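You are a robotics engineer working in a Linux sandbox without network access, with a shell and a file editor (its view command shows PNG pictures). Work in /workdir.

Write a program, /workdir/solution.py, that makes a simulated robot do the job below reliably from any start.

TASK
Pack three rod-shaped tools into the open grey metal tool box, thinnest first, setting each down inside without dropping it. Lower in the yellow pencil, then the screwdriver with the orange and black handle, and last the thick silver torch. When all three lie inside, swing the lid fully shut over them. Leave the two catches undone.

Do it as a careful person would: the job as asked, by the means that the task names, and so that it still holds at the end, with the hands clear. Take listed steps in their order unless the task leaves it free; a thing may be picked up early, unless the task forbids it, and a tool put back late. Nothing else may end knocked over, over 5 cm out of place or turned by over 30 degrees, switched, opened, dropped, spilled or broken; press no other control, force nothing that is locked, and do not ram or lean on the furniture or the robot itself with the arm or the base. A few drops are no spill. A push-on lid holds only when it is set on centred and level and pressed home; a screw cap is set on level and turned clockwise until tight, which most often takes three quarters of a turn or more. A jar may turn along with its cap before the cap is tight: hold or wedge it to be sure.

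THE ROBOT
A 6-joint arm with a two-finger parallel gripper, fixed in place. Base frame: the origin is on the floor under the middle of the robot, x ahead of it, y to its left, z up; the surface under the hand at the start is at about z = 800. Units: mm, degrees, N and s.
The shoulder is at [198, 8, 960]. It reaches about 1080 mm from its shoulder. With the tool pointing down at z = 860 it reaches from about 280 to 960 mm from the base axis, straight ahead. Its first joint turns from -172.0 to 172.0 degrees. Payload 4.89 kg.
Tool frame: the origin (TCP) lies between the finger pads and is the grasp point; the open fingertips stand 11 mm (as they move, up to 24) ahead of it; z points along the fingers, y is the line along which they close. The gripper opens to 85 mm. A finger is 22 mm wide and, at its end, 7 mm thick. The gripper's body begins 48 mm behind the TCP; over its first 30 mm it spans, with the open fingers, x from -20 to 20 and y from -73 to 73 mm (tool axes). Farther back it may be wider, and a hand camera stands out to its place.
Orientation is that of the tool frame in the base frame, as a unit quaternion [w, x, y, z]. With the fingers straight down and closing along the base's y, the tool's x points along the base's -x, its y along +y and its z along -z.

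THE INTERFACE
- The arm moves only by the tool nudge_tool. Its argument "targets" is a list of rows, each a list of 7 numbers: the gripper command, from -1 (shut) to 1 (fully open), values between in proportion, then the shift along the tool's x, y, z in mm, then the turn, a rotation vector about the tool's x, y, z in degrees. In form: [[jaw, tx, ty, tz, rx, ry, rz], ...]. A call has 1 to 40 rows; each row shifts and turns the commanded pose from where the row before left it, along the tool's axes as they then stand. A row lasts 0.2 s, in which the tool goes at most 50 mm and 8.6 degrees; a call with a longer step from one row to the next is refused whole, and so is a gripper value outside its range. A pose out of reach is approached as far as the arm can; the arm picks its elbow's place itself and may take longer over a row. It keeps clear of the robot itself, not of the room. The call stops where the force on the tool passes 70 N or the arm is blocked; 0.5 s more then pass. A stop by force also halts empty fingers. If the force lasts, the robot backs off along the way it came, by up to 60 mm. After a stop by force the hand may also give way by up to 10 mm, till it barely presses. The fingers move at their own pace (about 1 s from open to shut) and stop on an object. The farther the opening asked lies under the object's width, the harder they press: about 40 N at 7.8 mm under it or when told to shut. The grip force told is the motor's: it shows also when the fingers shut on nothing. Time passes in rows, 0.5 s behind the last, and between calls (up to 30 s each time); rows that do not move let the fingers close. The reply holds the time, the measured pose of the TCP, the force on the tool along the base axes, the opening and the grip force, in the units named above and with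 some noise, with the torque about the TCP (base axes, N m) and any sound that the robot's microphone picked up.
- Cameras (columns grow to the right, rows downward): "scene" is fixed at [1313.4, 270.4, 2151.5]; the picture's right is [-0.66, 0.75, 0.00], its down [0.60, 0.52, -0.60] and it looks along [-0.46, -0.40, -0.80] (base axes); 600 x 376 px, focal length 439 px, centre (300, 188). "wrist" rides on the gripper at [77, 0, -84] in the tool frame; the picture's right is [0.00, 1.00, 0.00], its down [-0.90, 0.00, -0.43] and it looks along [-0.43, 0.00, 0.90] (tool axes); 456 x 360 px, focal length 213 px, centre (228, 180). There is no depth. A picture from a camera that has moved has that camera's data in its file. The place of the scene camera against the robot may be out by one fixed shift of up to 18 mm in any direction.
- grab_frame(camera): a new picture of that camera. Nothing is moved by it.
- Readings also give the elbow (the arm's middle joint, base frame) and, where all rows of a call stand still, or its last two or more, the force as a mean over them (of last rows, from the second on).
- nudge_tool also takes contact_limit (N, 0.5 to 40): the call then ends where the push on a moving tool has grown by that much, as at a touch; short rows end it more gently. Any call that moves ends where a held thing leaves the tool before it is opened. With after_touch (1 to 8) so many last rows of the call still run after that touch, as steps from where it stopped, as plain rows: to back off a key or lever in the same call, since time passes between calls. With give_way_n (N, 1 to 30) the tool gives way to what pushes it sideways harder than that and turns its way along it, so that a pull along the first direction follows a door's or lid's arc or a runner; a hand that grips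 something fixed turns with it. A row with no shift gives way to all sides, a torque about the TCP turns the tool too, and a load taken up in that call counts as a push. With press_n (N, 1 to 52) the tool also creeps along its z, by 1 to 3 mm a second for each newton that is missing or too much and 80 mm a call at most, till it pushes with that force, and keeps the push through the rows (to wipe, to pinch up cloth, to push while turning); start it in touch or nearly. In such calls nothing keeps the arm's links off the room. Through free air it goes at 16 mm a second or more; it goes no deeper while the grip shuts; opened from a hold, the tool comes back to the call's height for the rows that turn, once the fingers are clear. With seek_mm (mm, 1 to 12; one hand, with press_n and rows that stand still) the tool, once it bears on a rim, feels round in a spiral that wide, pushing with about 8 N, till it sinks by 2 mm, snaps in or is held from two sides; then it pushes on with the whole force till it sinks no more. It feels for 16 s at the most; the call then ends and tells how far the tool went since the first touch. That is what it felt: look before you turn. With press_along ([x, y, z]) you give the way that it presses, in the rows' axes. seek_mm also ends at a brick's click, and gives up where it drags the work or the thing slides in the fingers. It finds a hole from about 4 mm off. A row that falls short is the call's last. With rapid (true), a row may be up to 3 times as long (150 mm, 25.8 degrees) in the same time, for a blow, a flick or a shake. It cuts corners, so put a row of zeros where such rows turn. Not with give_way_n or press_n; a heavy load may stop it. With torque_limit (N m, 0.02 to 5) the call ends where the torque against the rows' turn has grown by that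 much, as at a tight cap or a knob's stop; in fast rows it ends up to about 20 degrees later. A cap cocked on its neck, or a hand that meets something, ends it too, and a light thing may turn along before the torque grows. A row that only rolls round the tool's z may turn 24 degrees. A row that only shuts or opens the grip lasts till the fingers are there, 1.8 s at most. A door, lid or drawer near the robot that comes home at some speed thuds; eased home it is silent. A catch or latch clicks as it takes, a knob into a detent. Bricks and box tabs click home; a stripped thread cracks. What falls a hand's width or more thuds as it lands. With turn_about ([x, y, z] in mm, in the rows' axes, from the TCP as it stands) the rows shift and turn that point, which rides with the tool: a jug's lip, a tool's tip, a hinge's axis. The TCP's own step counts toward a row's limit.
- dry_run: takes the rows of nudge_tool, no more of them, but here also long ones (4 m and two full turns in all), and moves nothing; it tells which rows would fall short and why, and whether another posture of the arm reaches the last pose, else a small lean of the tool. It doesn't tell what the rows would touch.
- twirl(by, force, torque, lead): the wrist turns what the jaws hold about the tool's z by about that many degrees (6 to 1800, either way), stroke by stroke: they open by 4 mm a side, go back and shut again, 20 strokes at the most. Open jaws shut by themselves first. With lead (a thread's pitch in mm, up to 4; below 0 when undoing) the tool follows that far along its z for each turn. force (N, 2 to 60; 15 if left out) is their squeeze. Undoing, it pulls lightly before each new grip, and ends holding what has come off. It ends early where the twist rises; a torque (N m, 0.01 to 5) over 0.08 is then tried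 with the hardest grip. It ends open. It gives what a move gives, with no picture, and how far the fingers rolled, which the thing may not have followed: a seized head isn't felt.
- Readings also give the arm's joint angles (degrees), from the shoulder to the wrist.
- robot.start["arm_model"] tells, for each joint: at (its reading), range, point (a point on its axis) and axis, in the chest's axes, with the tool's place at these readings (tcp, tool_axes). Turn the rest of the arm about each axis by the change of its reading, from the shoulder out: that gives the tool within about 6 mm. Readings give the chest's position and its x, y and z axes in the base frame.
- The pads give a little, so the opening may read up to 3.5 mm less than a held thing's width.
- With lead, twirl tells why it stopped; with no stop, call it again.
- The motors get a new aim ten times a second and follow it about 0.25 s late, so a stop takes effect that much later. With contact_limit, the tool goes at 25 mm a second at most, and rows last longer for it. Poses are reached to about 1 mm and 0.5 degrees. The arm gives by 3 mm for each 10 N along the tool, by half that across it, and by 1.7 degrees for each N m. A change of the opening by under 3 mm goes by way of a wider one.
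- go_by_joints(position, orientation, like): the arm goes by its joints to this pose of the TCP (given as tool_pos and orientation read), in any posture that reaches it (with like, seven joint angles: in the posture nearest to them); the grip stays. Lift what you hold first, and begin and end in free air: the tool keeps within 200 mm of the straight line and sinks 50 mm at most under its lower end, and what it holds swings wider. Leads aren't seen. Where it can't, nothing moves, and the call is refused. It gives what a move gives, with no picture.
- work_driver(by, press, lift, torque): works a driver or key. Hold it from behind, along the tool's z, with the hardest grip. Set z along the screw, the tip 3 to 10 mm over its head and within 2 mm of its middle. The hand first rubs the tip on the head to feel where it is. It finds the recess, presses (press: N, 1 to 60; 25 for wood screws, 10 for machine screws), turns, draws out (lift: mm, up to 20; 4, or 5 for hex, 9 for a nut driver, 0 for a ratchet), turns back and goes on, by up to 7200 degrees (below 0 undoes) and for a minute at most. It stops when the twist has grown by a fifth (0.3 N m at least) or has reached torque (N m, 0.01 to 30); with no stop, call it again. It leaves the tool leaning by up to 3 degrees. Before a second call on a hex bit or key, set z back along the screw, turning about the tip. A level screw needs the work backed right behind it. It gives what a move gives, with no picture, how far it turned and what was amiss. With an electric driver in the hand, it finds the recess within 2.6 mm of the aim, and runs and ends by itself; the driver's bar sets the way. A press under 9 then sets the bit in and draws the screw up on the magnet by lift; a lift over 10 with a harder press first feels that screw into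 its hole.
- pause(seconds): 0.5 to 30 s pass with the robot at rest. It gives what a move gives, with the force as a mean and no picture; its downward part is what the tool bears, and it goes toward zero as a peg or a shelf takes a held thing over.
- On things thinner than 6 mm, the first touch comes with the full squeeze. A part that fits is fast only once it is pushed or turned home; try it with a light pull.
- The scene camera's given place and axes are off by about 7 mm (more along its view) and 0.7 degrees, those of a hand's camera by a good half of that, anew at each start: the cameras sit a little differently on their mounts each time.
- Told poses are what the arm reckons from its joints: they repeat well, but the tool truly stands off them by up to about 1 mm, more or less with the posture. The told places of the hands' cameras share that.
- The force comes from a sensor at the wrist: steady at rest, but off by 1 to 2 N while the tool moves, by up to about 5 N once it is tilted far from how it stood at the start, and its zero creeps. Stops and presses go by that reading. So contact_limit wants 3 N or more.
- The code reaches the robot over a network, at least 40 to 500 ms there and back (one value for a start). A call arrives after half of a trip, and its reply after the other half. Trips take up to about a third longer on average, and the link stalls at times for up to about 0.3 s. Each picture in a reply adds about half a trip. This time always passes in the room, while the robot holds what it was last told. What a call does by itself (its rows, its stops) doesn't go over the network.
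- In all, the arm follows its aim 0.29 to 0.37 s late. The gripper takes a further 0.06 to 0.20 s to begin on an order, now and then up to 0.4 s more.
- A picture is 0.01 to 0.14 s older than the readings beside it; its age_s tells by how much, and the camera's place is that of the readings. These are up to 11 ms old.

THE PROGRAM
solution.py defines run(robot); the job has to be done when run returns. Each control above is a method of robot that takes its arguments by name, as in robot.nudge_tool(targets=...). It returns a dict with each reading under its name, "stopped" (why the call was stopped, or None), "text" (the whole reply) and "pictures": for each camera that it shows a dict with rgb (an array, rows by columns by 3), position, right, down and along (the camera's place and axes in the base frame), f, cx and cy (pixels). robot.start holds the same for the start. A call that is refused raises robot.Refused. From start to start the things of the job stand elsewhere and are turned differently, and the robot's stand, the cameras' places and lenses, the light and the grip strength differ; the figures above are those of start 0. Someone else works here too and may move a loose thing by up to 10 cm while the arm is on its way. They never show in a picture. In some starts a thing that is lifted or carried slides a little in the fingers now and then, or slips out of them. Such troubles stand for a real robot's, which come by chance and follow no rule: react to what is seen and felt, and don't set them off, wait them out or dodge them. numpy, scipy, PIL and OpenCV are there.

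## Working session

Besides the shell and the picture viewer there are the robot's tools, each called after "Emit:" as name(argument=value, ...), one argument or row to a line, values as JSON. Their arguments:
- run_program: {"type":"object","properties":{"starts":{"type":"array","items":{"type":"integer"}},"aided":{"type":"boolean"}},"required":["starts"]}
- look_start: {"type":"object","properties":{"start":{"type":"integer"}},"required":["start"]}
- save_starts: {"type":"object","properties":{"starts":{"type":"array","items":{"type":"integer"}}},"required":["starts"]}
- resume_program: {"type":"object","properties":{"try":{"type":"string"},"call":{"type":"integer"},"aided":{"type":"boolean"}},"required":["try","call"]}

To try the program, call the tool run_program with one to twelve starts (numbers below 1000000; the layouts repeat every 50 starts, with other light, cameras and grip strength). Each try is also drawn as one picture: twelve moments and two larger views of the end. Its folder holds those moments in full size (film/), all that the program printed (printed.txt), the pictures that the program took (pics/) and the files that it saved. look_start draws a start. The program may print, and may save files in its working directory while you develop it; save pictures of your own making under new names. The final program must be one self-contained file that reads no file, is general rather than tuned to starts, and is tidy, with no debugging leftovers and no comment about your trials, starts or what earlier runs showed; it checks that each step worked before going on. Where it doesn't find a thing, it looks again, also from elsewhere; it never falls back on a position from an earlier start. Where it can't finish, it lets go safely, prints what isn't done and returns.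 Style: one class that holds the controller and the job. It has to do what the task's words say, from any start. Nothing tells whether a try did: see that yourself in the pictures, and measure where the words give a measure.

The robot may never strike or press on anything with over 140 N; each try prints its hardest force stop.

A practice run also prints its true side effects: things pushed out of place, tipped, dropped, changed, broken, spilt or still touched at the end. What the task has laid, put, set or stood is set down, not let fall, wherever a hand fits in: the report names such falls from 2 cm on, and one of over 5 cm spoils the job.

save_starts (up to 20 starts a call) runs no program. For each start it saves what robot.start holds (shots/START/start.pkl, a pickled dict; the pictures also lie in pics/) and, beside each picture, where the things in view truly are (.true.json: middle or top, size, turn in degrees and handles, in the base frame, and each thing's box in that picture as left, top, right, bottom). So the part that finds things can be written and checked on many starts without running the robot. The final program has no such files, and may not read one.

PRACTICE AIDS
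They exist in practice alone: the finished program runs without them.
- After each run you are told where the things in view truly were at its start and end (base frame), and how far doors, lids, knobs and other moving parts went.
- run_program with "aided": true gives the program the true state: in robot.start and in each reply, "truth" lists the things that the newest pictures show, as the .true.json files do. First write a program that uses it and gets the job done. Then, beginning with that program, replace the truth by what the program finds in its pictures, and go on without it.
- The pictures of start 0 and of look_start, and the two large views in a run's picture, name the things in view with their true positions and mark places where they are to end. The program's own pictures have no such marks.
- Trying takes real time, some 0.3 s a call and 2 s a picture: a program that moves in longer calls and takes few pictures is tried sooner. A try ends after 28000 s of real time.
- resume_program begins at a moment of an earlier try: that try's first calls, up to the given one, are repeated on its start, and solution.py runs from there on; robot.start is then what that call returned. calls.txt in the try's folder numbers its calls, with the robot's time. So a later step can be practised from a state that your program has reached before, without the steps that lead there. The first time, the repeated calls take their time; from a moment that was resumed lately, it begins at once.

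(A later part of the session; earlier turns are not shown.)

```bash
cd /workdir; cat src/c_plan.py
```

```text
    # ------------------------------------------------------------------ planning

    def route(self, goal, body, start=None):
        """Postures that lead the arm to the goal posture through free air, or None (a lazy road map)."""
        blocks = self.obstacles()
        ends = np.array([self.joints if start is None else start, goal])
        end_poses = self.forward(ends)[0]
        end_room = self.clearance(ends, body, blocks)

        def is_free(joints):
            places = self.forward(joints)[0][:, None, :3, 3]
            offsets = places - end_poses[:, :3, 3]
            ramp = end_poses[:, 2, 3] - 10 + 0.8 * over(np.hypot(offsets[..., 0], offsets[..., 1]), 70)
            needed = np.min(end_room - 4 + 0.06 * np.linalg.norm(offsets, axis=-1), axis=1)
            return ((places[:, 0, 2] > np.minimum(ramp.min(axis=1), CARRY_HEIGHT)) &
                    (self.clearance(joints, body, blocks) > np.minimum(needed, 28)))

        def leg_is_free(a, b):
            return is_free(np.linspace(a, b, 2 + int(np.linalg.norm((a - b) * JOINT_LEVER) / 20))).all()

        if leg_is_free(*ends):
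            return [goal]
        random = np.random.default_rng(0)
        for spread, count in ((70, 60), (150, 150), (250, 300)):
            nodes = [ends]
            for pose, end, other in zip(end_poses, ends, ends[::-1]):
                offsets = random.normal(0, spread, (count, 3))
                offsets[:, 2] = abs(offsets[:, 2]) + over(CARRY_HEIGHT, pose[2, 3]) * random.uniform(0, 1.4, count)
                joints = self.inverse(shift(*offsets.T) @ pose)
                joints[:, 5] = end[5]
                joints[:, 3:] += (other - end)[3:] * over(random.uniform(-1, 1, (count, 1)), 0)
                joints = joints[~np.isnan(joints[:, 0])]
                nodes.append(joints[is_free(joints)] if len(joints) else joints)
            nodes = np.vstack(nodes)
            lengths = np.linalg.norm((nodes[:, None] - nodes) * JOINT_LEVER, axis=-1) + 30
            lengths += 0.0005 * lengths ** 2
            checked = set()
            for _ in range(500):
                total, before = dijkstra(lengths, indices=1, return_predecessors=True)
                if np.isinf(total[0]):
                    break
                way = [0]
                while way[-1] != 1:
                    way.append(before[way[-1]])
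                for a, b in set(itertools.pairwise(way)) - checked:
                    if not leg_is_free(nodes[a], nodes[b]):
                        lengths[a, b] = lengths[b, a] = np.inf
                        break
                    checked.add((a, b))
                else:
                    return list(nodes[way[1:]])
        return None

    def way_out(self, pose, body, blocks, lengths):
        """The best pose to draw back to along a straight line, or None if there is no room."""
        inward = unit((SHOULDER - pose[:3, 3]) * (1, 1, 0))
        back = -pose[:3, 2]
        here = self.passage(pose[None], body, blocks)
        best, best_score = None, -np.inf
        headings = [back, Z, back + Z, back + 0.4 * inward, Z + 0.3 * inward]
        headings += [up + 0.4 * side * self.box[:3, axis] for up in (back, Z) for side in (1, -1) for axis in (0, 1)]
        for rank, heading in enumerate(unit(np.array(headings))):
            for length in lengths if heading[2] > 0.3 else []:
                end = shift(*(length * heading)) @ pose
                room = self.passage(between(pose, end, 14), body, blocks)
                score = min(room, 20) - 0.3 * rank + 0.03 * length - 0.1 * self.strain(self.inverse(end))
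                if min(room, here) > 1 and room > min(here - 3, 12) and score > best_score:
                    best, best_score = end, score
        return best

    def bite(self, name, along, roll):
        """How far beyond a lying rod's axis the fingertips get before the lower one meets the ground."""
        spec, roll = RODS[name], np.radians(abs(roll))
        lift = np.maximum(spec.tip_height - 6 * roll, 1)
        return (spec.height - lift - (self.girth(name, along) / 2 + 7.5) * np.sin(roll)) / np.cos(roll)

    def pinch(self, name, along, roll, pitch, flip, skew=0):
        """Tool poses in a rod's frame that pinch it as deeply as can be, the pads bearing on it at along."""
        slope = np.radians(abs(pitch)) + 1e-9
        beyond = (self.bite(name, along, roll) - PAD / 2 * np.sin(slope)) / np.cos(slope)
        off_centre = over(PAD / 2, beyond / np.tan(slope)) / 2 / np.cos(slope) * np.sign(pitch)
        return (shift(along) @ turn(Z, skew) @ turn(X, 180 + roll) @ turn(Z, 180 * flip) @ shift(off_centre)
                @ turn(Y, pitch) @ shift(0, 0, beyond - self.fingertip(self.girth(name, along))))

    def grasp_cost(self, name, rod, span, along, roll, pitch, flip, skew=0):
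        """A cost for gripping a rod that lies at the pose rod, within the span of places along it.

        A pitch below 0 lowers the hand's camera, which then sees less of the rod.
        """
        spec = RODS[name]
        joints = self.inverse(rod @ self.pinch(name, along, roll, pitch, flip, skew))
        room = self.clearance(joints, self.hand(spec.width + GRASP_PLAY), self.obstacles() + self.rod_blocks(but=name))
        beyond = (over(span[0], along) + over(along, span[-1]) + over(abs(roll), spec.most_roll)
                  + over(abs(pitch), 72) + over(abs(skew), spec.most_skew))
        leaning = (abs(roll) * (0.3 + 8 / spec.most_roll) + abs(skew) * 15 / spec.most_skew + 0.3 * abs(pitch)
                   + over(abs(pitch), spec.easy_pitch) + 5 * over(abs(pitch), spec.easy_pitch + 17) + 0.6 * over(-pitch, 15))
        shallow = over(min(spec.width / 3, 7), self.bite(name, along, roll)) * (2 + 0.15 * abs(pitch))
        return 0.15 * abs(along - spec.hold[1]) + leaning + shallow + 50 * beyond + self.strain(joints) + cramp(room)

    def approach(self, name, grip):
        """A grip's tool pose, the rod's balls in the hand, the pose to come in from and the route to that, or None."""
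        pose, hand = self.rods[name] @ self.pinch(name, *grip), self.hand(RODS[name].width + GRASP_PLAY)
        load = self.rod_balls(name, np.linalg.inv(self.pinch(name, *grip[:4])))
        hover = self.way_out(pose, np.vstack([hand, load]), self.obstacles() + self.rod_blocks(but=name), (130, 90))
        route = hover is not None and self.route(self.inverse(hover), hand)
        return SimpleNamespace(grip=grip, pose=pose, load=load, hover=hover, route=route) if route else None

    def better_places(self, name):
        """For a rod that lies awkwardly: level shifts that bring it to bare bench with more room, the best first."""
        spec, rod = RODS[name], self.rods[name]
        plain = grid(spec.hold, np.array((-0.7, 0, 0.7)) * spec.most_roll, range(-30, 31, 15), (0, 1))

        def awkwardness(pose):
            return self.grasp_cost(name, pose, spec.hold, *plain).min()

        now = min(awkwardness(rod), 150)
        if now < AWKWARD:
            return []
        shifts = shift(*grid(*[range(-280, 281, 35)] * 2))
        footprint = grid(np.linspace(-100, 100, 9), (-30, 0, 30), (-spec.height,)).T
        swept = np.stack([apply(between(rod, step @ rod, 6), footprint) for step in shifts])
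        clutter = 1 - self.bareness(swept.reshape(len(shifts), -1, 3)).reshape(swept.shape[:3])
        costs = (0.04 * np.linalg.norm(shifts[:, :3, 3], axis=1) + 100 * clutter[:, -1].mean(axis=1)
                 + 40 * clutter.mean(axis=(1, 2)))
        costs += [awkwardness(step @ rod) if cost < now else 0 for step, cost in zip(shifts, costs)]
        return list(shifts[np.argsort(costs)[:np.sum(costs < now - 8)]])

    def plan_drag(self, name):
        """A grip on a rod and a goal for the hand that brings the rod to a better place, or None."""
        spec, rod, steps = RODS[name], self.rods[name], self.better_places(name)
        if not steps:
            return None
        hand, blocks = self.hand(spec.width + GRASP_PLAY), self.obstacles() + self.rod_blocks(but=name)

        def cost(*grip):
            swivelled = rod @ shift(grip[0]) @ turn(Z, grip[4]) @ shift(-grip[0])
            room = self.distance(self.carried(swivelled, self.rod_balls(name, np.eye(4))), blocks)
            return self.grasp_cost(name, rod, spec.tug, *grip) + 20 * over(6, room)

        seeds = grid(np.linspace(*spec.tug, 6), np.linspace(-1, 1, 5) * spec.most_roll, range(-70, 71, 10), (0, 1),
                     np.linspace(-1, 1, 7) * spec.most_skew).T
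        for grip in search(cost, seeds, (*GRIP_SPREAD, 6), 16, 12)[0]:
            drag = self.approach(name, grip)
            for step in steps if drag else []:
                drag.goal = step @ rod @ self.pinch(name, *grip[:4])
                if self.passage(between(drag.pose, drag.goal, 16), np.vstack([hand, drag.load]), blocks) > 3:
                    drag.exit = self.way_out(drag.goal, hand, blocks, (130, 90))
                    if drag.exit is not None:
                        return drag
        return None

    def placing(self, name, grip, x, y, yaw, roll, tilt):
        """The rod's and the tool's poses for laying the rod at (x, y, yaw) in the box.

        The hand is rolled about the rod by roll. Where the arm has no room to come right down,
        tilt sets the rod on one end with the held end a little higher. Also gives by how much
        the rod's middle then still settles.
        """
        spec = RODS[name]
        held = turn(X, roll - grip[1]) @ self.pinch(name, *grip)
        tips = self.carried(turn(Y, tilt) @ held, self.hand(spec.width + RELEASE_PLAY / 2))
        sunk = -spec.height - np.min(tips[..., 2] - tips[..., 3], axis=-1)
        settle = np.maximum(spec.shape[-1][0] * np.sin(np.radians(abs(tilt))), sunk)
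        rod = self.box @ shift(x, y, FLOOR + spec.height + settle) @ turn(Z, yaw) @ turn(Y, tilt)
        return rod, rod @ held, settle

    def placing_cost(self, name, grip, x, y, yaw, roll, tilt):
        rod, pose, settle = self.placing(name, grip, x, y, yaw, roll, tilt)
        joints, hand = self.inverse(pose), self.hand(RODS[name].width + RELEASE_PLAY)
        rod = self.carried(rod, self.rod_balls(name, np.eye(4)))
        to_walls = (BOX_X - WALL, BOX_Y - WALL) - abs(apply(np.linalg.inv(self.box), rod[..., :3])[..., :2]) - rod[..., 3:]
        room = self.clearance(joints, hand, self.obstacles())
        low = np.concatenate([rod, self.carried(pose, hand[hand[:, 2] > -5])], axis=1)
        cost = (self.strain(joints) + cramp(room) + cramp(to_walls.min(axis=(1, 2)) - 4) + 0.3 * abs(roll)
                + 3.5 * settle + 8 * over(settle, 15) + 50 * over(settle, 35) + 0.04 * over(120, abs(y)))
        for other in RODS.keys() - {name}:
            spare = self.distance(low, self.slots.get(other, []) + self.rod_blocks(only=other))
            cost += over(18, spare) * 0.5 + over(4, spare) * 2 + (spare < 0) * RODS[other].width
        return cost

    @staticmethod
    def placing_seeds(count):
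        random = np.random.default_rng(1)
        return np.c_[random.uniform((-40, -130, 0, -25), (40, 130, 360, 25), (count, 4)),
                     random.choice((0, 0, 0, 10, -10), count)]

    def grips_with_placings(self, name):
        """Pairs of a grip and a placing that it allows, the cheapest first."""
        spec, rod = RODS[name], self.rods[name]
        grips = grid(spec.hold, np.linspace(-1, 1, 7) * spec.most_roll, range(-60, 61, 10), (0, 1)).T
        costs = self.grasp_cost(name, rod, spec.hold, *grips.T)
        if np.isinf(costs.min()):
            return []
        odds = 1 / (20 + costs - costs.min()) ** 3
        grips = np.random.default_rng(2).choice(grips, 6000, p=odds / odds.sum())

        def cost(*choice):
            return self.grasp_cost(name, rod, spec.hold, *choice[:4]) + self.placing_cost(name, choice[:4], *choice[4:])

        choices = search(cost, np.c_[grips, self.placing_seeds(6000)], GRIP_SPREAD + PLACING_SPREAD, 48, 16)[0]
        return [(choice[:4], choice[4:]) for choice in choices]

    def reserve_slots(self, names):
        """Keep room in the box for these rods and the fingers on them, the last choosing first."""
        self.slots = {}
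        for name in reversed(names):
            for grip, place in self.grips_with_placings(name)[:1] if name in self.rods else []:
                rod, reach = self.placing(name, grip, *place)[0], RODS[name].width / 2 + 16
                fingers = rod, (grip[0] - 11, -reach, -10), (grip[0] + 11, reach, 0)
                self.slots[name] = [*self.rod_blocks({name: rod}), fingers]

    def plan_pick(self, name):
        """A grip that the arm can come to and that lets it lay the rod in the box, or None."""
        picks = ((self.approach(name, grip), place) for grip, place in self.grips_with_placings(name))
        for pick, place in itertools.islice((pair for pair in picks if pair[0]), 12):
            pick.placing = self.plan_placing(name, pick, place)
            if pick.placing:
                return pick
        return None

    def plan_placing(self, name, pick, likely):
        """Where to lay the rod from that pick, the pose to start down from, and the route to that."""
        width = RODS[name].width
        seeds = np.vstack([likely, self.placing_seeds(4000)])
        places, costs = search(lambda *place: self.placing_cost(name, pick.grip, *place), seeds, PLACING_SPREAD)
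        for place in places[costs < costs[0] + 100]:
            lying, pose, settle = self.placing(name, pick.grip, *place)
            rise = BENCH + BOX_Z + 70 - lying[2, 3]
            hover = self.way_out(pose, np.vstack([self.hand(width + RELEASE_PLAY), pick.load]), self.obstacles(), (rise + 40, rise))
            if hover is not None and self.in_box(lying[:3, 3]):
                route = self.route(self.inverse(hover), np.vstack([self.hand(width), pick.load]), self.inverse(pick.hover))
                if route:
                    return SimpleNamespace(place=place, rod=lying, pose=pose, hover=hover, settle=settle, route=route)
        return None

    def swing_poses(self, angles, style, along, first_lean, last_lean, slant, flip):
        """Tool poses and finger gaps (options, angles) that take the lid along.

        "bar": the fingers pinch the bar of the handle. "fork": they straddle the lid's free edge
        loosely and draw out at the end until only the lip rests on the lower finger. "lip": they
        pinch the lip, for a lid at arm's length, and turn into a fork once it tips over.
        The lean is the angle about the hinge line between the lid's plane and the hand.
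        """
        along, first_lean, last_lean, slant, flip = (v[:, None] for v in (along, first_lean, last_lean, slant, flip))
        lean = last_lean + (first_lean - last_lean) * angles / LID_OPEN
        if style == "lip":
            lean = np.minimum(lean, np.interp(angles, (0, LID_TIPS), (55, -25)))
        sin, cos = np.sin(np.radians(lean)), np.cos(np.radians(lean))
        if style == "bar":
            anchor, depth, aside = shift(BAR_REACH, along, BAR_HEIGHT), 12.0, 0.0
            gap = np.full(lean.shape, BAR_THICK)
        else:
            anchor, lip = shift(LIP_REACH, along, 0), LIP_REACH - LID_REACH
            low = np.minimum((lip + WALL) * sin, 0)
            deep = 17 if style == "lip" else np.maximum(lip * cos - LID_DEPTH * sin + 18, 17)
            shallow = (lip - 4) / np.cos(np.radians(last_lean))
            depth = shallow + (deep - shallow) * np.interp(angles, (0, 35), (0, 1))
            high = np.maximum(lip * sin + LID_DEPTH * cos, (LID_DEPTH + depth * sin) / cos * (sin > 0))
            gap = np.maximum(np.max(high - low, axis=1) + 6, (high - low)[:, 0] + 20)[:, None] + 0 * lean
            gap[gap > FULL_GAP] = np.nan
            pushing = np.interp(angles, (55, 72, 98, LID_OPEN), (0, 1, 1, 0.5))
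            if style == "lip":
                gap += (LIP_THICK * cos - low - gap) * np.interp(angles, (LID_TIPS - 12, LID_TIPS), (0, 1))
                pushing = 0
            aside = (1 - pushing) * (low + gap / 2) + pushing * (high - gap / 2)
        lead = self.fingertip(gap) * np.cos(np.radians(slant)) + 11 * abs(np.sin(np.radians(slant)))
        hand = turn(Y, -90) @ turn(Z, 180 * flip - 90) @ turn(Y, slant)
        return self.lid_pose(angles) @ anchor @ turn(Y, -lean) @ shift(lead - depth, 0, aside) @ hand, gap

    def lid_swings(self):
        """Ways to swing the lid shut, cheapest first: (style, option)."""
        angles = self.lid_angle * np.array([1, 1, 0.91, 0.81, 0.69, 0.56, 0.43, 0.29, 0.17, 0.09, 0, 0])
        clear_of_lid = shift(0, 0, -LID_APPROACH * np.r_[1, np.zeros(len(angles) - 2), 1])
        slants, places, found = range(-60, 61, 15), (-110, -55, 0, 55, 110), []
        styles = {"fork": grid(places, (-30, -15, 0, 20), (15, 25, 35, 45), slants, (0, 1)),
                  "lip": grid(places, (-85, -78, -70, -60, -50), (15, 20, 25, 35), slants, (0, 1)),
                  "bar": grid((-30, 0, 30), (40, 50, 60, 75, 90), (50, 60, 75, 90, 105, 120), slants, (0, 1))}
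        for style, options in styles.items():
            along, first_lean, last_lean, slant, _ = options
            poses, gaps = self.swing_poses(angles, style, *options)
            joints = self.inverse(poses @ clear_of_lid)
            smooth = np.flatnonzero(np.all(abs(np.diff(joints, axis=1)) < 45, axis=(1, 2)))
            cost = 0.25 * abs(slant) + 0.02 * abs(along) + self.strain(joints).max(axis=1) + 15 * (style != "fork")
            if style == "bar":
                cost += 0.2 * abs(last_lean - first_lean) + 0.5 * over(55, np.minimum(first_lean, last_lean))
            else:
                cost += 0.3 * over(-first_lean, 15) + 0.4 * over(last_lean, 30)
            for i in smooth[np.argsort(cost[smooth])[:150]]:
                room = min(self.clearance(joints[i, k, None], self.hand(gaps[i, k], fingers=False),
                                          self.obstacles(lid=False) + self.lid_blocks(angle))[0]
                           for k, angle in enumerate(angles))
                wrists = self.forward(joints[i])[1][:, 19:]
                lowest = np.min(wrists[..., 2] - wrists[..., 3])
                if room > 3:
                    found.append((cost[i] + cramp(room + 4) + 0.3 * over(CARRY_HEIGHT - 20, lowest), style, options[:, i, None]))
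        return sorted(found, key=lambda swing: swing[0])

    def plan_look(self, marks, distance, unlike=None):
        """A route to where the hand's camera sees the marks from about that distance, or None.

        unlike is a tool pose from which the hand should be well turned.
        """
        def camera(lean_x, lean_y, spin, farther, aim_up, aim_aside):
            eyes = shift(*marks.mean(axis=0)) @ turn(X, lean_x) @ turn(Y, lean_y) @ shift(0, 0, distance * farther)
            return eyes @ turn(Z, spin) @ turn(X, 164 - aim_up) @ turn(Y, aim_aside)

        def cost(lean_x, lean_y, spin, farther, *aim):
            eyes = camera(lean_x, lean_y, spin, farther, *aim)
            poses = eyes @ np.linalg.inv(CAMERA_IN_HAND)
            joints = self.inverse(poses)
            seen = apply(np.linalg.inv(eyes), marks)
            across, down = seen[..., 0] / seen[..., 2], seen[..., 1] / seen[..., 2]
            outside = over(abs(across), 0.85) + over(down, 0.1) + over(-0.72, down)
            hidden = self.hidden(apply(eyes, 30 * np.array([X, -X, Y, -Y]))[:, :, None], marks, self.obstacles())
            sight = (0.5 * np.hypot(lean_x, lean_y) + 0.5 * np.hypot(*aim) + 40 * abs(farther - 1) + 300 * over(0.85, farther)
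                     + 200 * outside.mean(axis=1) + 200 * hidden.mean(axis=(1, 2)))
            if unlike is not None:
                sight += 30 * over(poses[:, :3, 1] @ unlike[:3, 1], -0.3)
            room = self.clearance(joints, self.hand(FULL_GAP), self.obstacles())
            way = np.linalg.norm(np.nan_to_num(joints - self.joints) * JOINT_LEVER, axis=1)
            return sight + cramp(room - 15) + 0.5 * self.strain(joints) + 2 * over(BENCH + 170, poses[:, 2, 3]) + 0.006 * way

        seeds = np.random.default_rng(3).uniform((-65, -65, 0, 0.85, -8, -15), (65, 65, 360, 1.7, 8, 15), (5000, 6))
        looks, costs = search(cost, seeds, LOOK_SPREAD, 24)
        for look in looks[costs < 250][:8]:
            route = self.route(self.inverse(camera(*look) @ np.linalg.inv(CAMERA_IN_HAND)), self.hand(self.gap))
            if route:
                return route
        return None
```

```bash
cd /workdir; cat src/d_move.py src/e_see.py
```

```text
    # ------------------------------------------------------------------ moving

    def read(self, reply):
        """Take over the readings of a reply."""
        self.pose = shift(*reply["tool_pos"])
        self.pose[:3, :3] = Rotation.from_quat(reply["orientation"], scalar_first=True).as_matrix()
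        self.joints = np.delete(reply["joint angles"], 2)
        self.opening = reply["finger_gap"]

    def move(self, poses, step=45.0, gaps=None, **limits):
        """Go through the poses in rows of at most step mm. Tells whether nothing stopped the arm."""
        rows, last = [], self.pose
        for pose, gap in zip(poses, [self.gap] * len(poses) if gaps is None else gaps):
            length, angle = apart(last, pose)
            rows += [(part, gap) for part in between(last, pose, 1 + int(max(length / step, angle / 7.5)))]
            last = pose
        while rows:
            targets, last = [], self.pose
            for pose, self.gap in rows[:40]:
                change = np.linalg.inv(last) @ pose
                swing = Rotation.from_matrix(change[:3, :3]).as_rotvec(degrees=True)
                targets.append([2 * self.gap / FULL_GAP - 1, *change[:3, 3], *swing])
                last = pose
            reply = self.robot.nudge_tool(targets=np.array(targets).tolist(), **limits)
            self.read(reply)
            if reply["stopped"] or apart(self.pose, last)[0] > 12:
                return False
            rows = rows[40:]
        return True

    def set_gap(self, gap):
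        if gap != self.gap:
            self.gap = gap
            self.read(self.robot.nudge_tool(targets=[[float(2 * gap / FULL_GAP - 1)] + [0] * 6]))

    def travel(self, route, step=45.0):
        """Follow a route of postures, each leg straight in the joints' angles."""
        poses = []
        for start, end in itertools.pairwise([self.joints, *route]):
            fine = self.forward(np.linspace(start, end, 400))[0]
            pace = np.cumsum([max(length / step, angle / 7.5) for length, angle in map(apart, fine, fine[1:])])
            count = 1 + int(pace[-1] / 0.93)
            poses += list(fine[1:][np.searchsorted(pace, np.arange(1, count) * pace[-1] / count)]) + [fine[-1]]
        return self.move(poses, step)

    # ------------------------------------------------------------------ seeing

    def snap(self, camera):
        """Take a picture, with the hand masked out.

        Its colours are kept as logarithms, so that shadows drop out of their differences, and are
        balanced on its darkest parts, which are the robot's own.
        """
        picture = self.robot.grab_frame(camera=camera)["pictures"][camera]
        told = shift(*picture["position"])
        told[:3, :3] = np.transpose([picture[axis] for axis in ("right", "down", "along")])
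        logs = np.log(cv2.GaussianBlur(np.float32(picture["rgb"]), (0, 0), 0.6) + 6)
        darkest = (logs[-60:] if camera == "wrist" else logs).reshape(-1, 3)
        darkest = darkest[np.argsort(darkest.max(axis=1))[:len(darkest) // 10]]
        logs -= np.median(darkest - darkest[:, 1:2], axis=0)
        view = SimpleNamespace(told=told, on_hand=camera == "wrist", f=picture["f"], rgb=picture["rgb"], logs=logs,
                               centre=np.array([picture["cx"], picture["cy"]]) - 0.5)
        if view.on_hand:
            inner, tip = max(self.opening / 2 - 1.5, 0), self.fingertip(self.opening) + 2
            blocks = [((-24, 24), (-60, 60), (-80, -62))]
            for side in (1, -1):
                blocks += [((-13, 13), (side * inner, side * (inner + 12)), (-45, tip)),
                           ((-15, 15), (side * (inner + 3), side * (inner + 38)), (-70, tip - 38))]
            for block in blocks:
                corners = self.project(view, apply(self.pose, grid(*block).T))
                cv2.fillConvexPoly(logs, cv2.convexHull(np.int32(corners)), (np.nan,) * 3)
        return view

    def calibrate(self, views):
        """Find how the hand's camera is shifted on its mount, by the dark pads of the open fingers."""
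        image = cv2.GaussianBlur(np.float32(np.max([view.rgb for view in views], axis=0).mean(axis=2)), (0, 0), 1)
        outline = np.vstack([np.linspace((8, 0, 0), (-8, 0, 0), 10), np.linspace((-10.5, 0, -4), (-10.5, 0, -30), 10)])
        outline += self.fingertip(FULL_GAP) * Z
        across = np.outer(FULL_GAP / 2 + np.array([2, 0.4, -0.4]), (1, -1))
        probes = apply(np.linalg.inv(CAMERA_IN_HAND), outline + across[..., None, None] * Y)

        def cost(*offset):
            seen = probes - np.transpose(offset)[:, None, None, None]
            values = self.sample(image, views[0].centre + views[0].f * seen[..., :2] / seen[..., 2:])
            return -np.mean((values[:, 0] < 60) * np.tanh((values[:, 2] - values[:, 1]) / 60), axis=(1, 2))

        self.mounts[1, :3] = search(cost, grid(*[np.arange(-15, 15.1, 1.5)] * 3).T, (1, 1, 1), keep=16)[0][0]
        self.likely_mounts = self.mounts.copy()

    def camera(self, view, mounts=None):
        """The pose of a view's camera, corrected for how it sits on its mount."""
        mount = (self.mounts if mounts is None else mounts)[int(view.on_hand)]
        offset = shift(*mount[:3])
        offset[:3, :3] = Rotation.from_rotvec(mount[3:], degrees=True).as_matrix()
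        return view.told @ offset

    def project(self, view, points, mounts=None):
        camera = self.camera(view, mounts)
        seen = (points - camera[:3, 3]) @ camera[:3, :3]
        return view.centre + view.f * seen[..., :2] / np.maximum(seen[..., 2:], 1)

    @staticmethod
    def sample(image, pixels):
        """The image's values at pixels (n, ..., 2); NaN outside the picture and on the hand."""
        flat = np.float32(pixels.reshape(len(pixels), -1, 2))
        values = cv2.remap(image, flat, None, cv2.INTER_LINEAR, borderValue=(np.nan,) * 4)
        return values.reshape(pixels.shape[:-1] + image.shape[2:])

    @staticmethod
    def colour(view, name):
        """How much each pixel has of a colour; a good match stands out from its ground by about 1."""
        red, green, blue = cv2.split(view.logs)
        tint = abs(red - blue + 0.04) + 1.5 * abs(red + blue - 2 * green)
        relief = np.minimum(2 * cv2.magnitude(cv2.Sobel(green, -1, 1, 0), cv2.Sobel(green, -1, 0, 1)), 1.2)
        return {"relief": relief,
                "yellow": over(green - blue, -0.1) - 3 * over(red - green, 0.25) - 3 * over(green - red, 0.3),
                "orange": np.clip(3 * (red - green) - 4 * over(blue - green, -0.15) * (red > green), 0, 1.2),
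                "pink": np.clip(3 * (red - green), 0, 1),
                "black": -1.2 * blue - 2 * np.minimum(tint, 0.3),
                "steel": 0.5 * green - 2.5 * np.minimum(tint, 0.3) - 4 * over(red - blue, 0.08) + 0.4 * cv2.GaussianBlur(relief, (0, 0), 1),
                "grey": np.clip(2 - 5 * tint, 0, 1) * (green < 5.3),
                "bench": (np.clip(5 * (blue - red - 0.1) + 4 * over(green, 5.2) * (blue >= red), 0, 1)
                          * np.clip(4 - 10 * (blue - green), 0, 1))}[name]

    def bareness(self, spots):
        """How surely the bench is bare at spots (n, m, 3) on it, from 0 to 1."""
        seen = [self.sample(cv2.erode(self.colour(view, "bench"), None), self.project(view, spots)) for view in self.overview]
        return np.nan_to_num(seen).max(axis=0)

    # The box

    def box_edges(self, angle, spacing=12):
        """Points on the edges of the box and its lid, and their directions, in the box's frame."""
        def outline(x0, x1, y, z):
            return list(itertools.pairwise([(x0, -y, z), (x1, -y, z), (x1, y, z), (x0, y, z), (x0, -y, z)]))

        x, y = BOX_X - WALL, BOX_Y - WALL
        body = outline(-BOX_X, BOX_X, BOX_Y, 0) + outline(-x, x, y, FLOOR) + outline(-x, x, y, BOX_Z - 4)
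        body += [((a, b, 0), (a, b, BOX_Z)) for a in (-BOX_X, BOX_X) for b in (-BOX_Y, BOX_Y)]
        lid = outline(0, LID_REACH - 2, y, 1) + outline(0, LID_REACH - 1, y + 1, LID_DEPTH)
        lid += [((a, b, 0), (a, b, LID_DEPTH)) for a in (0, LID_REACH - 1) for b in (-y - 1, y + 1)]
        lines = np.vstack([body, apply(self.lid_on_box(angle), np.array(lid, float))])
        points = [np.linspace(a, b, int(np.linalg.norm(b - a) / spacing) + 2)[1:-1] for a, b in lines]
        return np.vstack(points), np.repeat(unit(lines[:, 1] - lines[:, 0]), list(map(len, points)), axis=0)

    def edge_matches(self, view, angle, reach):
        """For the edge points in sight: their indices, the best edge within reach pixels of each,
        the direction across that edge, and its strength from 0 to 1."""
        points, directions = self.box_edges(angle)
        points = apply(self.box, points)
        pixels = self.project(view, points)
        across = unit(self.project(view, points + directions @ self.box[:3, :3].T) - pixels)[:, ::-1] * (1, -1)
        steps = np.arange(-reach - 1, reach + 1.1, 0.5)
        strips = pixels[:, None, None] + steps[:, None, None] * across[:, None, None]
        profile = self.sample(view.logs, strips + np.arange(-2, 3)[:, None] * across[:, None, None, ::-1] * (1, -1)).mean(axis=2)
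        contrast = np.linalg.norm(profile[:, 4:] - profile[:, :-4], axis=-1)
        walls = self.box_blocks() + self.lid_blocks(angle)
        seen = np.flatnonzero(~self.hidden(self.camera(view)[:3, 3], points, walls) & ~np.isnan(contrast).any(axis=1))
        contrast, steps = contrast[seen], steps[2:-2]
        peaks = contrast * (contrast == ndimage.maximum_filter1d(contrast, 5, axis=1))
        peaks[:, [0, -1]] = 0
        strength = peaks / (peaks + 0.2)
        best = np.argmax(strength * (1 - 0.4 * (steps / reach) ** 2), axis=1)
        return seen, pixels[seen] + steps[best, None] * across[seen], across[seen], strength[np.arange(len(seen)), best]

    def box_support(self, views, angle):
        """How well the pictures bear out the edges of the box with its lid at that angle, from 0 to 1."""
        strengths = np.concatenate([self.edge_matches(view, angle, 2)[3] for view in views])
        return strengths.sum() / (len(strengths) + 20)

    def fit_box(self, views, reaches, calibrate=False):
        """Move the box's model onto the edges in the pictures; with calibrate, the cameras' mounts too."""
        points = self.box_edges(self.lid_angle)[0]
        for reach in reaches:
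            matches = [self.edge_matches(view, self.lid_angle, reach) for view in views]

            def misses(change):
                placed = apply(self.box @ shift(*change[:2]) @ turn(Z, change[2]), points)
                mounts = self.likely_mounts + change[3:].reshape(2, 6) if calibrate else None
                parts = [0.6 * strength * np.arctan(dot(self.project(view, placed[seen], mounts) - found, across) / (0.3 * reach))
                         for view, (seen, found, across, strength) in zip(views, matches)]
                return np.concatenate(parts + [change / np.r_[80, 80, 20, MOUNT_PLAY.ravel()][:len(change)]])

            start = np.r_[np.zeros(3), (self.mounts - self.likely_mounts).ravel() if calibrate else []]
            change = least_squares(misses, start, max_nfev=10).x
            self.box = self.box @ shift(*change[:2]) @ turn(Z, change[2])
            if calibrate:
                self.mounts = self.likely_mounts + change[3:].reshape(2, 6)

    def find_box(self, views):
        """For each heading, search the bench for a grey body of the box's shape; its edges decide."""
        lid = apply(self.lid_on_box(self.lid_angle), grid((40, 115, 190), (-180, -60, 60, 180), (20,)).T)
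        filling = np.vstack([grid((-85, 0, 85), (-185, -62, 62, 185), (15, 115)).T, lid])
        greys = [cv2.GaussianBlur(self.colour(view, "grey"), (0, 0), 2) for view in views]
        x, y = grid(range(-200, 1101, 20), range(-1100, 1101, 20))
        places = shift(x, y, BENCH)[abs(np.hypot(x, y) - 750) < 350]
        mounts, fits = self.mounts, []
        for yaw in range(0, 360, 15):
            points = apply(places @ turn(Z, yaw), filling)
            grey = np.array([self.sample(image, self.project(view, points)) for view, image in zip(views, greys)])
            grey = np.mean(np.nansum(grey, axis=0) / (np.sum(~np.isnan(grey), axis=0) + 0.3), axis=1)
            self.box, self.mounts = places[grey.argmax()] @ turn(Z, yaw), mounts
            self.fit_box(views, (14, 10))
            self.fit_box(views, (7, 4, 3), calibrate=True)
            fits.append((self.box_support(views, self.lid_angle), self.box, self.mounts))
        _, self.box, self.mounts = max(fits, key=lambda fit: fit[0])

    # The rods

    def rod_match(self, name, view, image, poses):
        """How well a rod at each of the poses explains the picture, from 0 to 1.

        Each part must stand out by its colour from free ground on both sides, and the first part's
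        colour must not go on beyond the rod's ends.
        """
        spec = RODS[name]
        eye, heading = self.camera(view)[:3, 3], poses[:, None, :3, 0]

        def cross_sections(along):
            axis = poses[:, None, :3, 3] + along[..., None] * heading
            side = unit(np.cross(heading, axis - eye))
            radius = np.interp(along, *np.transpose(spec.shape))[..., None]
            blur = np.maximum(1.5 * np.linalg.norm(axis - eye, axis=-1, keepdims=True) / view.f, 1.2)
            across = np.concatenate([over(radius, blur) * (-1, -0.5, 0, 0.5, 1), (radius + blur) * (-1, 1),
                                     (1.3 * radius + 2 * blur) * (-1, 1)], axis=-1)
            bulge = np.sqrt(over(radius ** 2, across ** 2))
            points = axis[:, :, None] + across[..., None] * side[:, :, None] + bulge[..., None] * np.cross(heading, side)[:, :, None]
            return self.sample(image, self.project(view, points))

        def stands_out(values):
            inside = 0.8 * values[..., :5].mean(-1) + 0.2 * values[..., :5].max(-1)
            left, right = values[..., 5::2].mean(-1), values[..., 6::2].mean(-1)
            return np.tanh(1.8 * over(inside - np.maximum(left, right) + 0.25 * abs(left - right), 0))

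        match = 1
        for colour, first, last, weight in spec.parts:
            values = cross_sections(np.linspace(first, last, 2 + int((last - first) / 14)))
            part = stands_out(values[..., spec.colours.index(colour)]) * (0.2 + 0.8 * values[..., 5:, -1].mean(-1))
            match *= (0.03 + np.nan_to_num(part, nan=UNSEEN).mean(axis=1)) ** weight
        for (x, radius), outward in ((spec.shape[0], -1), (spec.shape[-1], 1)):
            facing = over(outward * dot(unit(eye - poses[:, None, :3, 3] - x * heading), heading), 0)
            margin = 2 * radius * np.minimum(facing / np.sqrt(1 - facing ** 2), 3) + (3, 8, 16)
            beyond = stands_out(cross_sections(x + outward * margin)[..., 0])
            match *= 1 - 0.35 * np.nan_to_num(beyond, nan=UNSEEN).mean(axis=1)
        return match

    def rod_image(self, name, view):
        """A picture in the rod's colours and, last, as free ground; NaN where the box would hide the rod.

        Also gives the spot on the bench that each pixel looks at.
        """
        camera = self.camera(view)
        rows, columns = np.indices(view.logs.shape[:2])
        rays = np.dstack([(np.dstack([columns, rows]) - view.centre) / view.f, np.ones(rows.shape)]) @ camera[:3, :3].T
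        spots = camera[:3, 3] + rays * ((BENCH + RODS[name].height - camera[2, 3]) / np.minimum(rays[..., 2:], -0.01))
        image = np.dstack([self.colour(view, colour) for colour in (*RODS[name].colours, "bench")])
        image[..., -1] = np.where(self.in_box(spots), self.colour(view, "grey"), image[..., -1])
        image[self.hidden(camera[:3, 3], spots, self.box_blocks() + self.lid_blocks(self.lid_angle))] = np.nan
        return image, spots

    def in_box(self, points):
        return np.all(abs((points - self.box[:3, 3]) @ self.box[:3, :2]) < (BOX_X, BOX_Y), axis=-1)

    def lying(self, name, x, y, yaw):
        """The poses of a rod that lies at (x, y, yaw), on the bench or on the box's floor."""
        pose = shift(x, y, BENCH + RODS[name].height) @ turn(Z, yaw)
        return shift(0, 0, FLOOR * self.in_box(pose[..., :3, 3])) @ pose

    @staticmethod
    def offset(a, b):
        """How far the ends of a rod at poses a lie from those of one at b."""
        return np.linalg.norm(apply(a - b, np.outer((-80, 80), X)), axis=-1).max(axis=-1)

    def find_rod(self, name, view, expected=None):
        """The likeliest pose of a rod in a picture, and its match. An expected pose gets a head start."""
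        image, spots = self.rod_image(name, view)
        main = np.nan_to_num(image[..., 0], nan=np.nanmedian(image[..., 0]))
        size = 2 * int(2.5 * RODS[name].width * view.f / (view.told[2, 3] - BENCH)) + 7
        odds = np.clip(cv2.morphologyEx(main, cv2.MORPH_TOPHAT, np.ones((size, size))) - 0.2, 1e-6, 1).astype(float)
        odds *= (0.02 + cv2.blur(np.nan_to_num(image[..., -1]), (size, size))) ** 2
        odds *= 1e-9 + (abs(np.hypot(spots[..., 0], spots[..., 1]) - 700) < 500)
        random = np.random.default_rng(0)
        spots = random.choice(spots.reshape(-1, 3), 12000, p=odds.ravel() / odds.sum())
        yaw = random.uniform(0, 360, len(spots))
        _, first, last, _ = RODS[name].parts[0]
        seeds = np.c_[(shift(*spots.T) @ turn(Z, yaw) @ shift(-(first + last) / 2))[:, :2, 3], yaw]
        if expected is not None:
            place = *expected[:2, 3], np.degrees(np.arctan2(expected[1, 0], expected[0, 0]))
            seeds[:2000] = place + random.normal(0, 1, (2000, 3)) * np.linspace(0, (15, 15, 8), 2000)

        def cost(*place):
            poses = self.lying(name, *place)
            doubt = 0 if expected is None else 0.3 * np.tanh(self.offset(poses, expected) / 30)
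            return (doubt - 1) * self.rod_match(name, view, image, poses)

        pose = self.lying(name, *search(cost, seeds, (8, 8, 4), keep=48, rounds=12)[0][0])
        return SimpleNamespace(pose=pose, match=self.rod_match(name, view, image, pose[None])[0])
```

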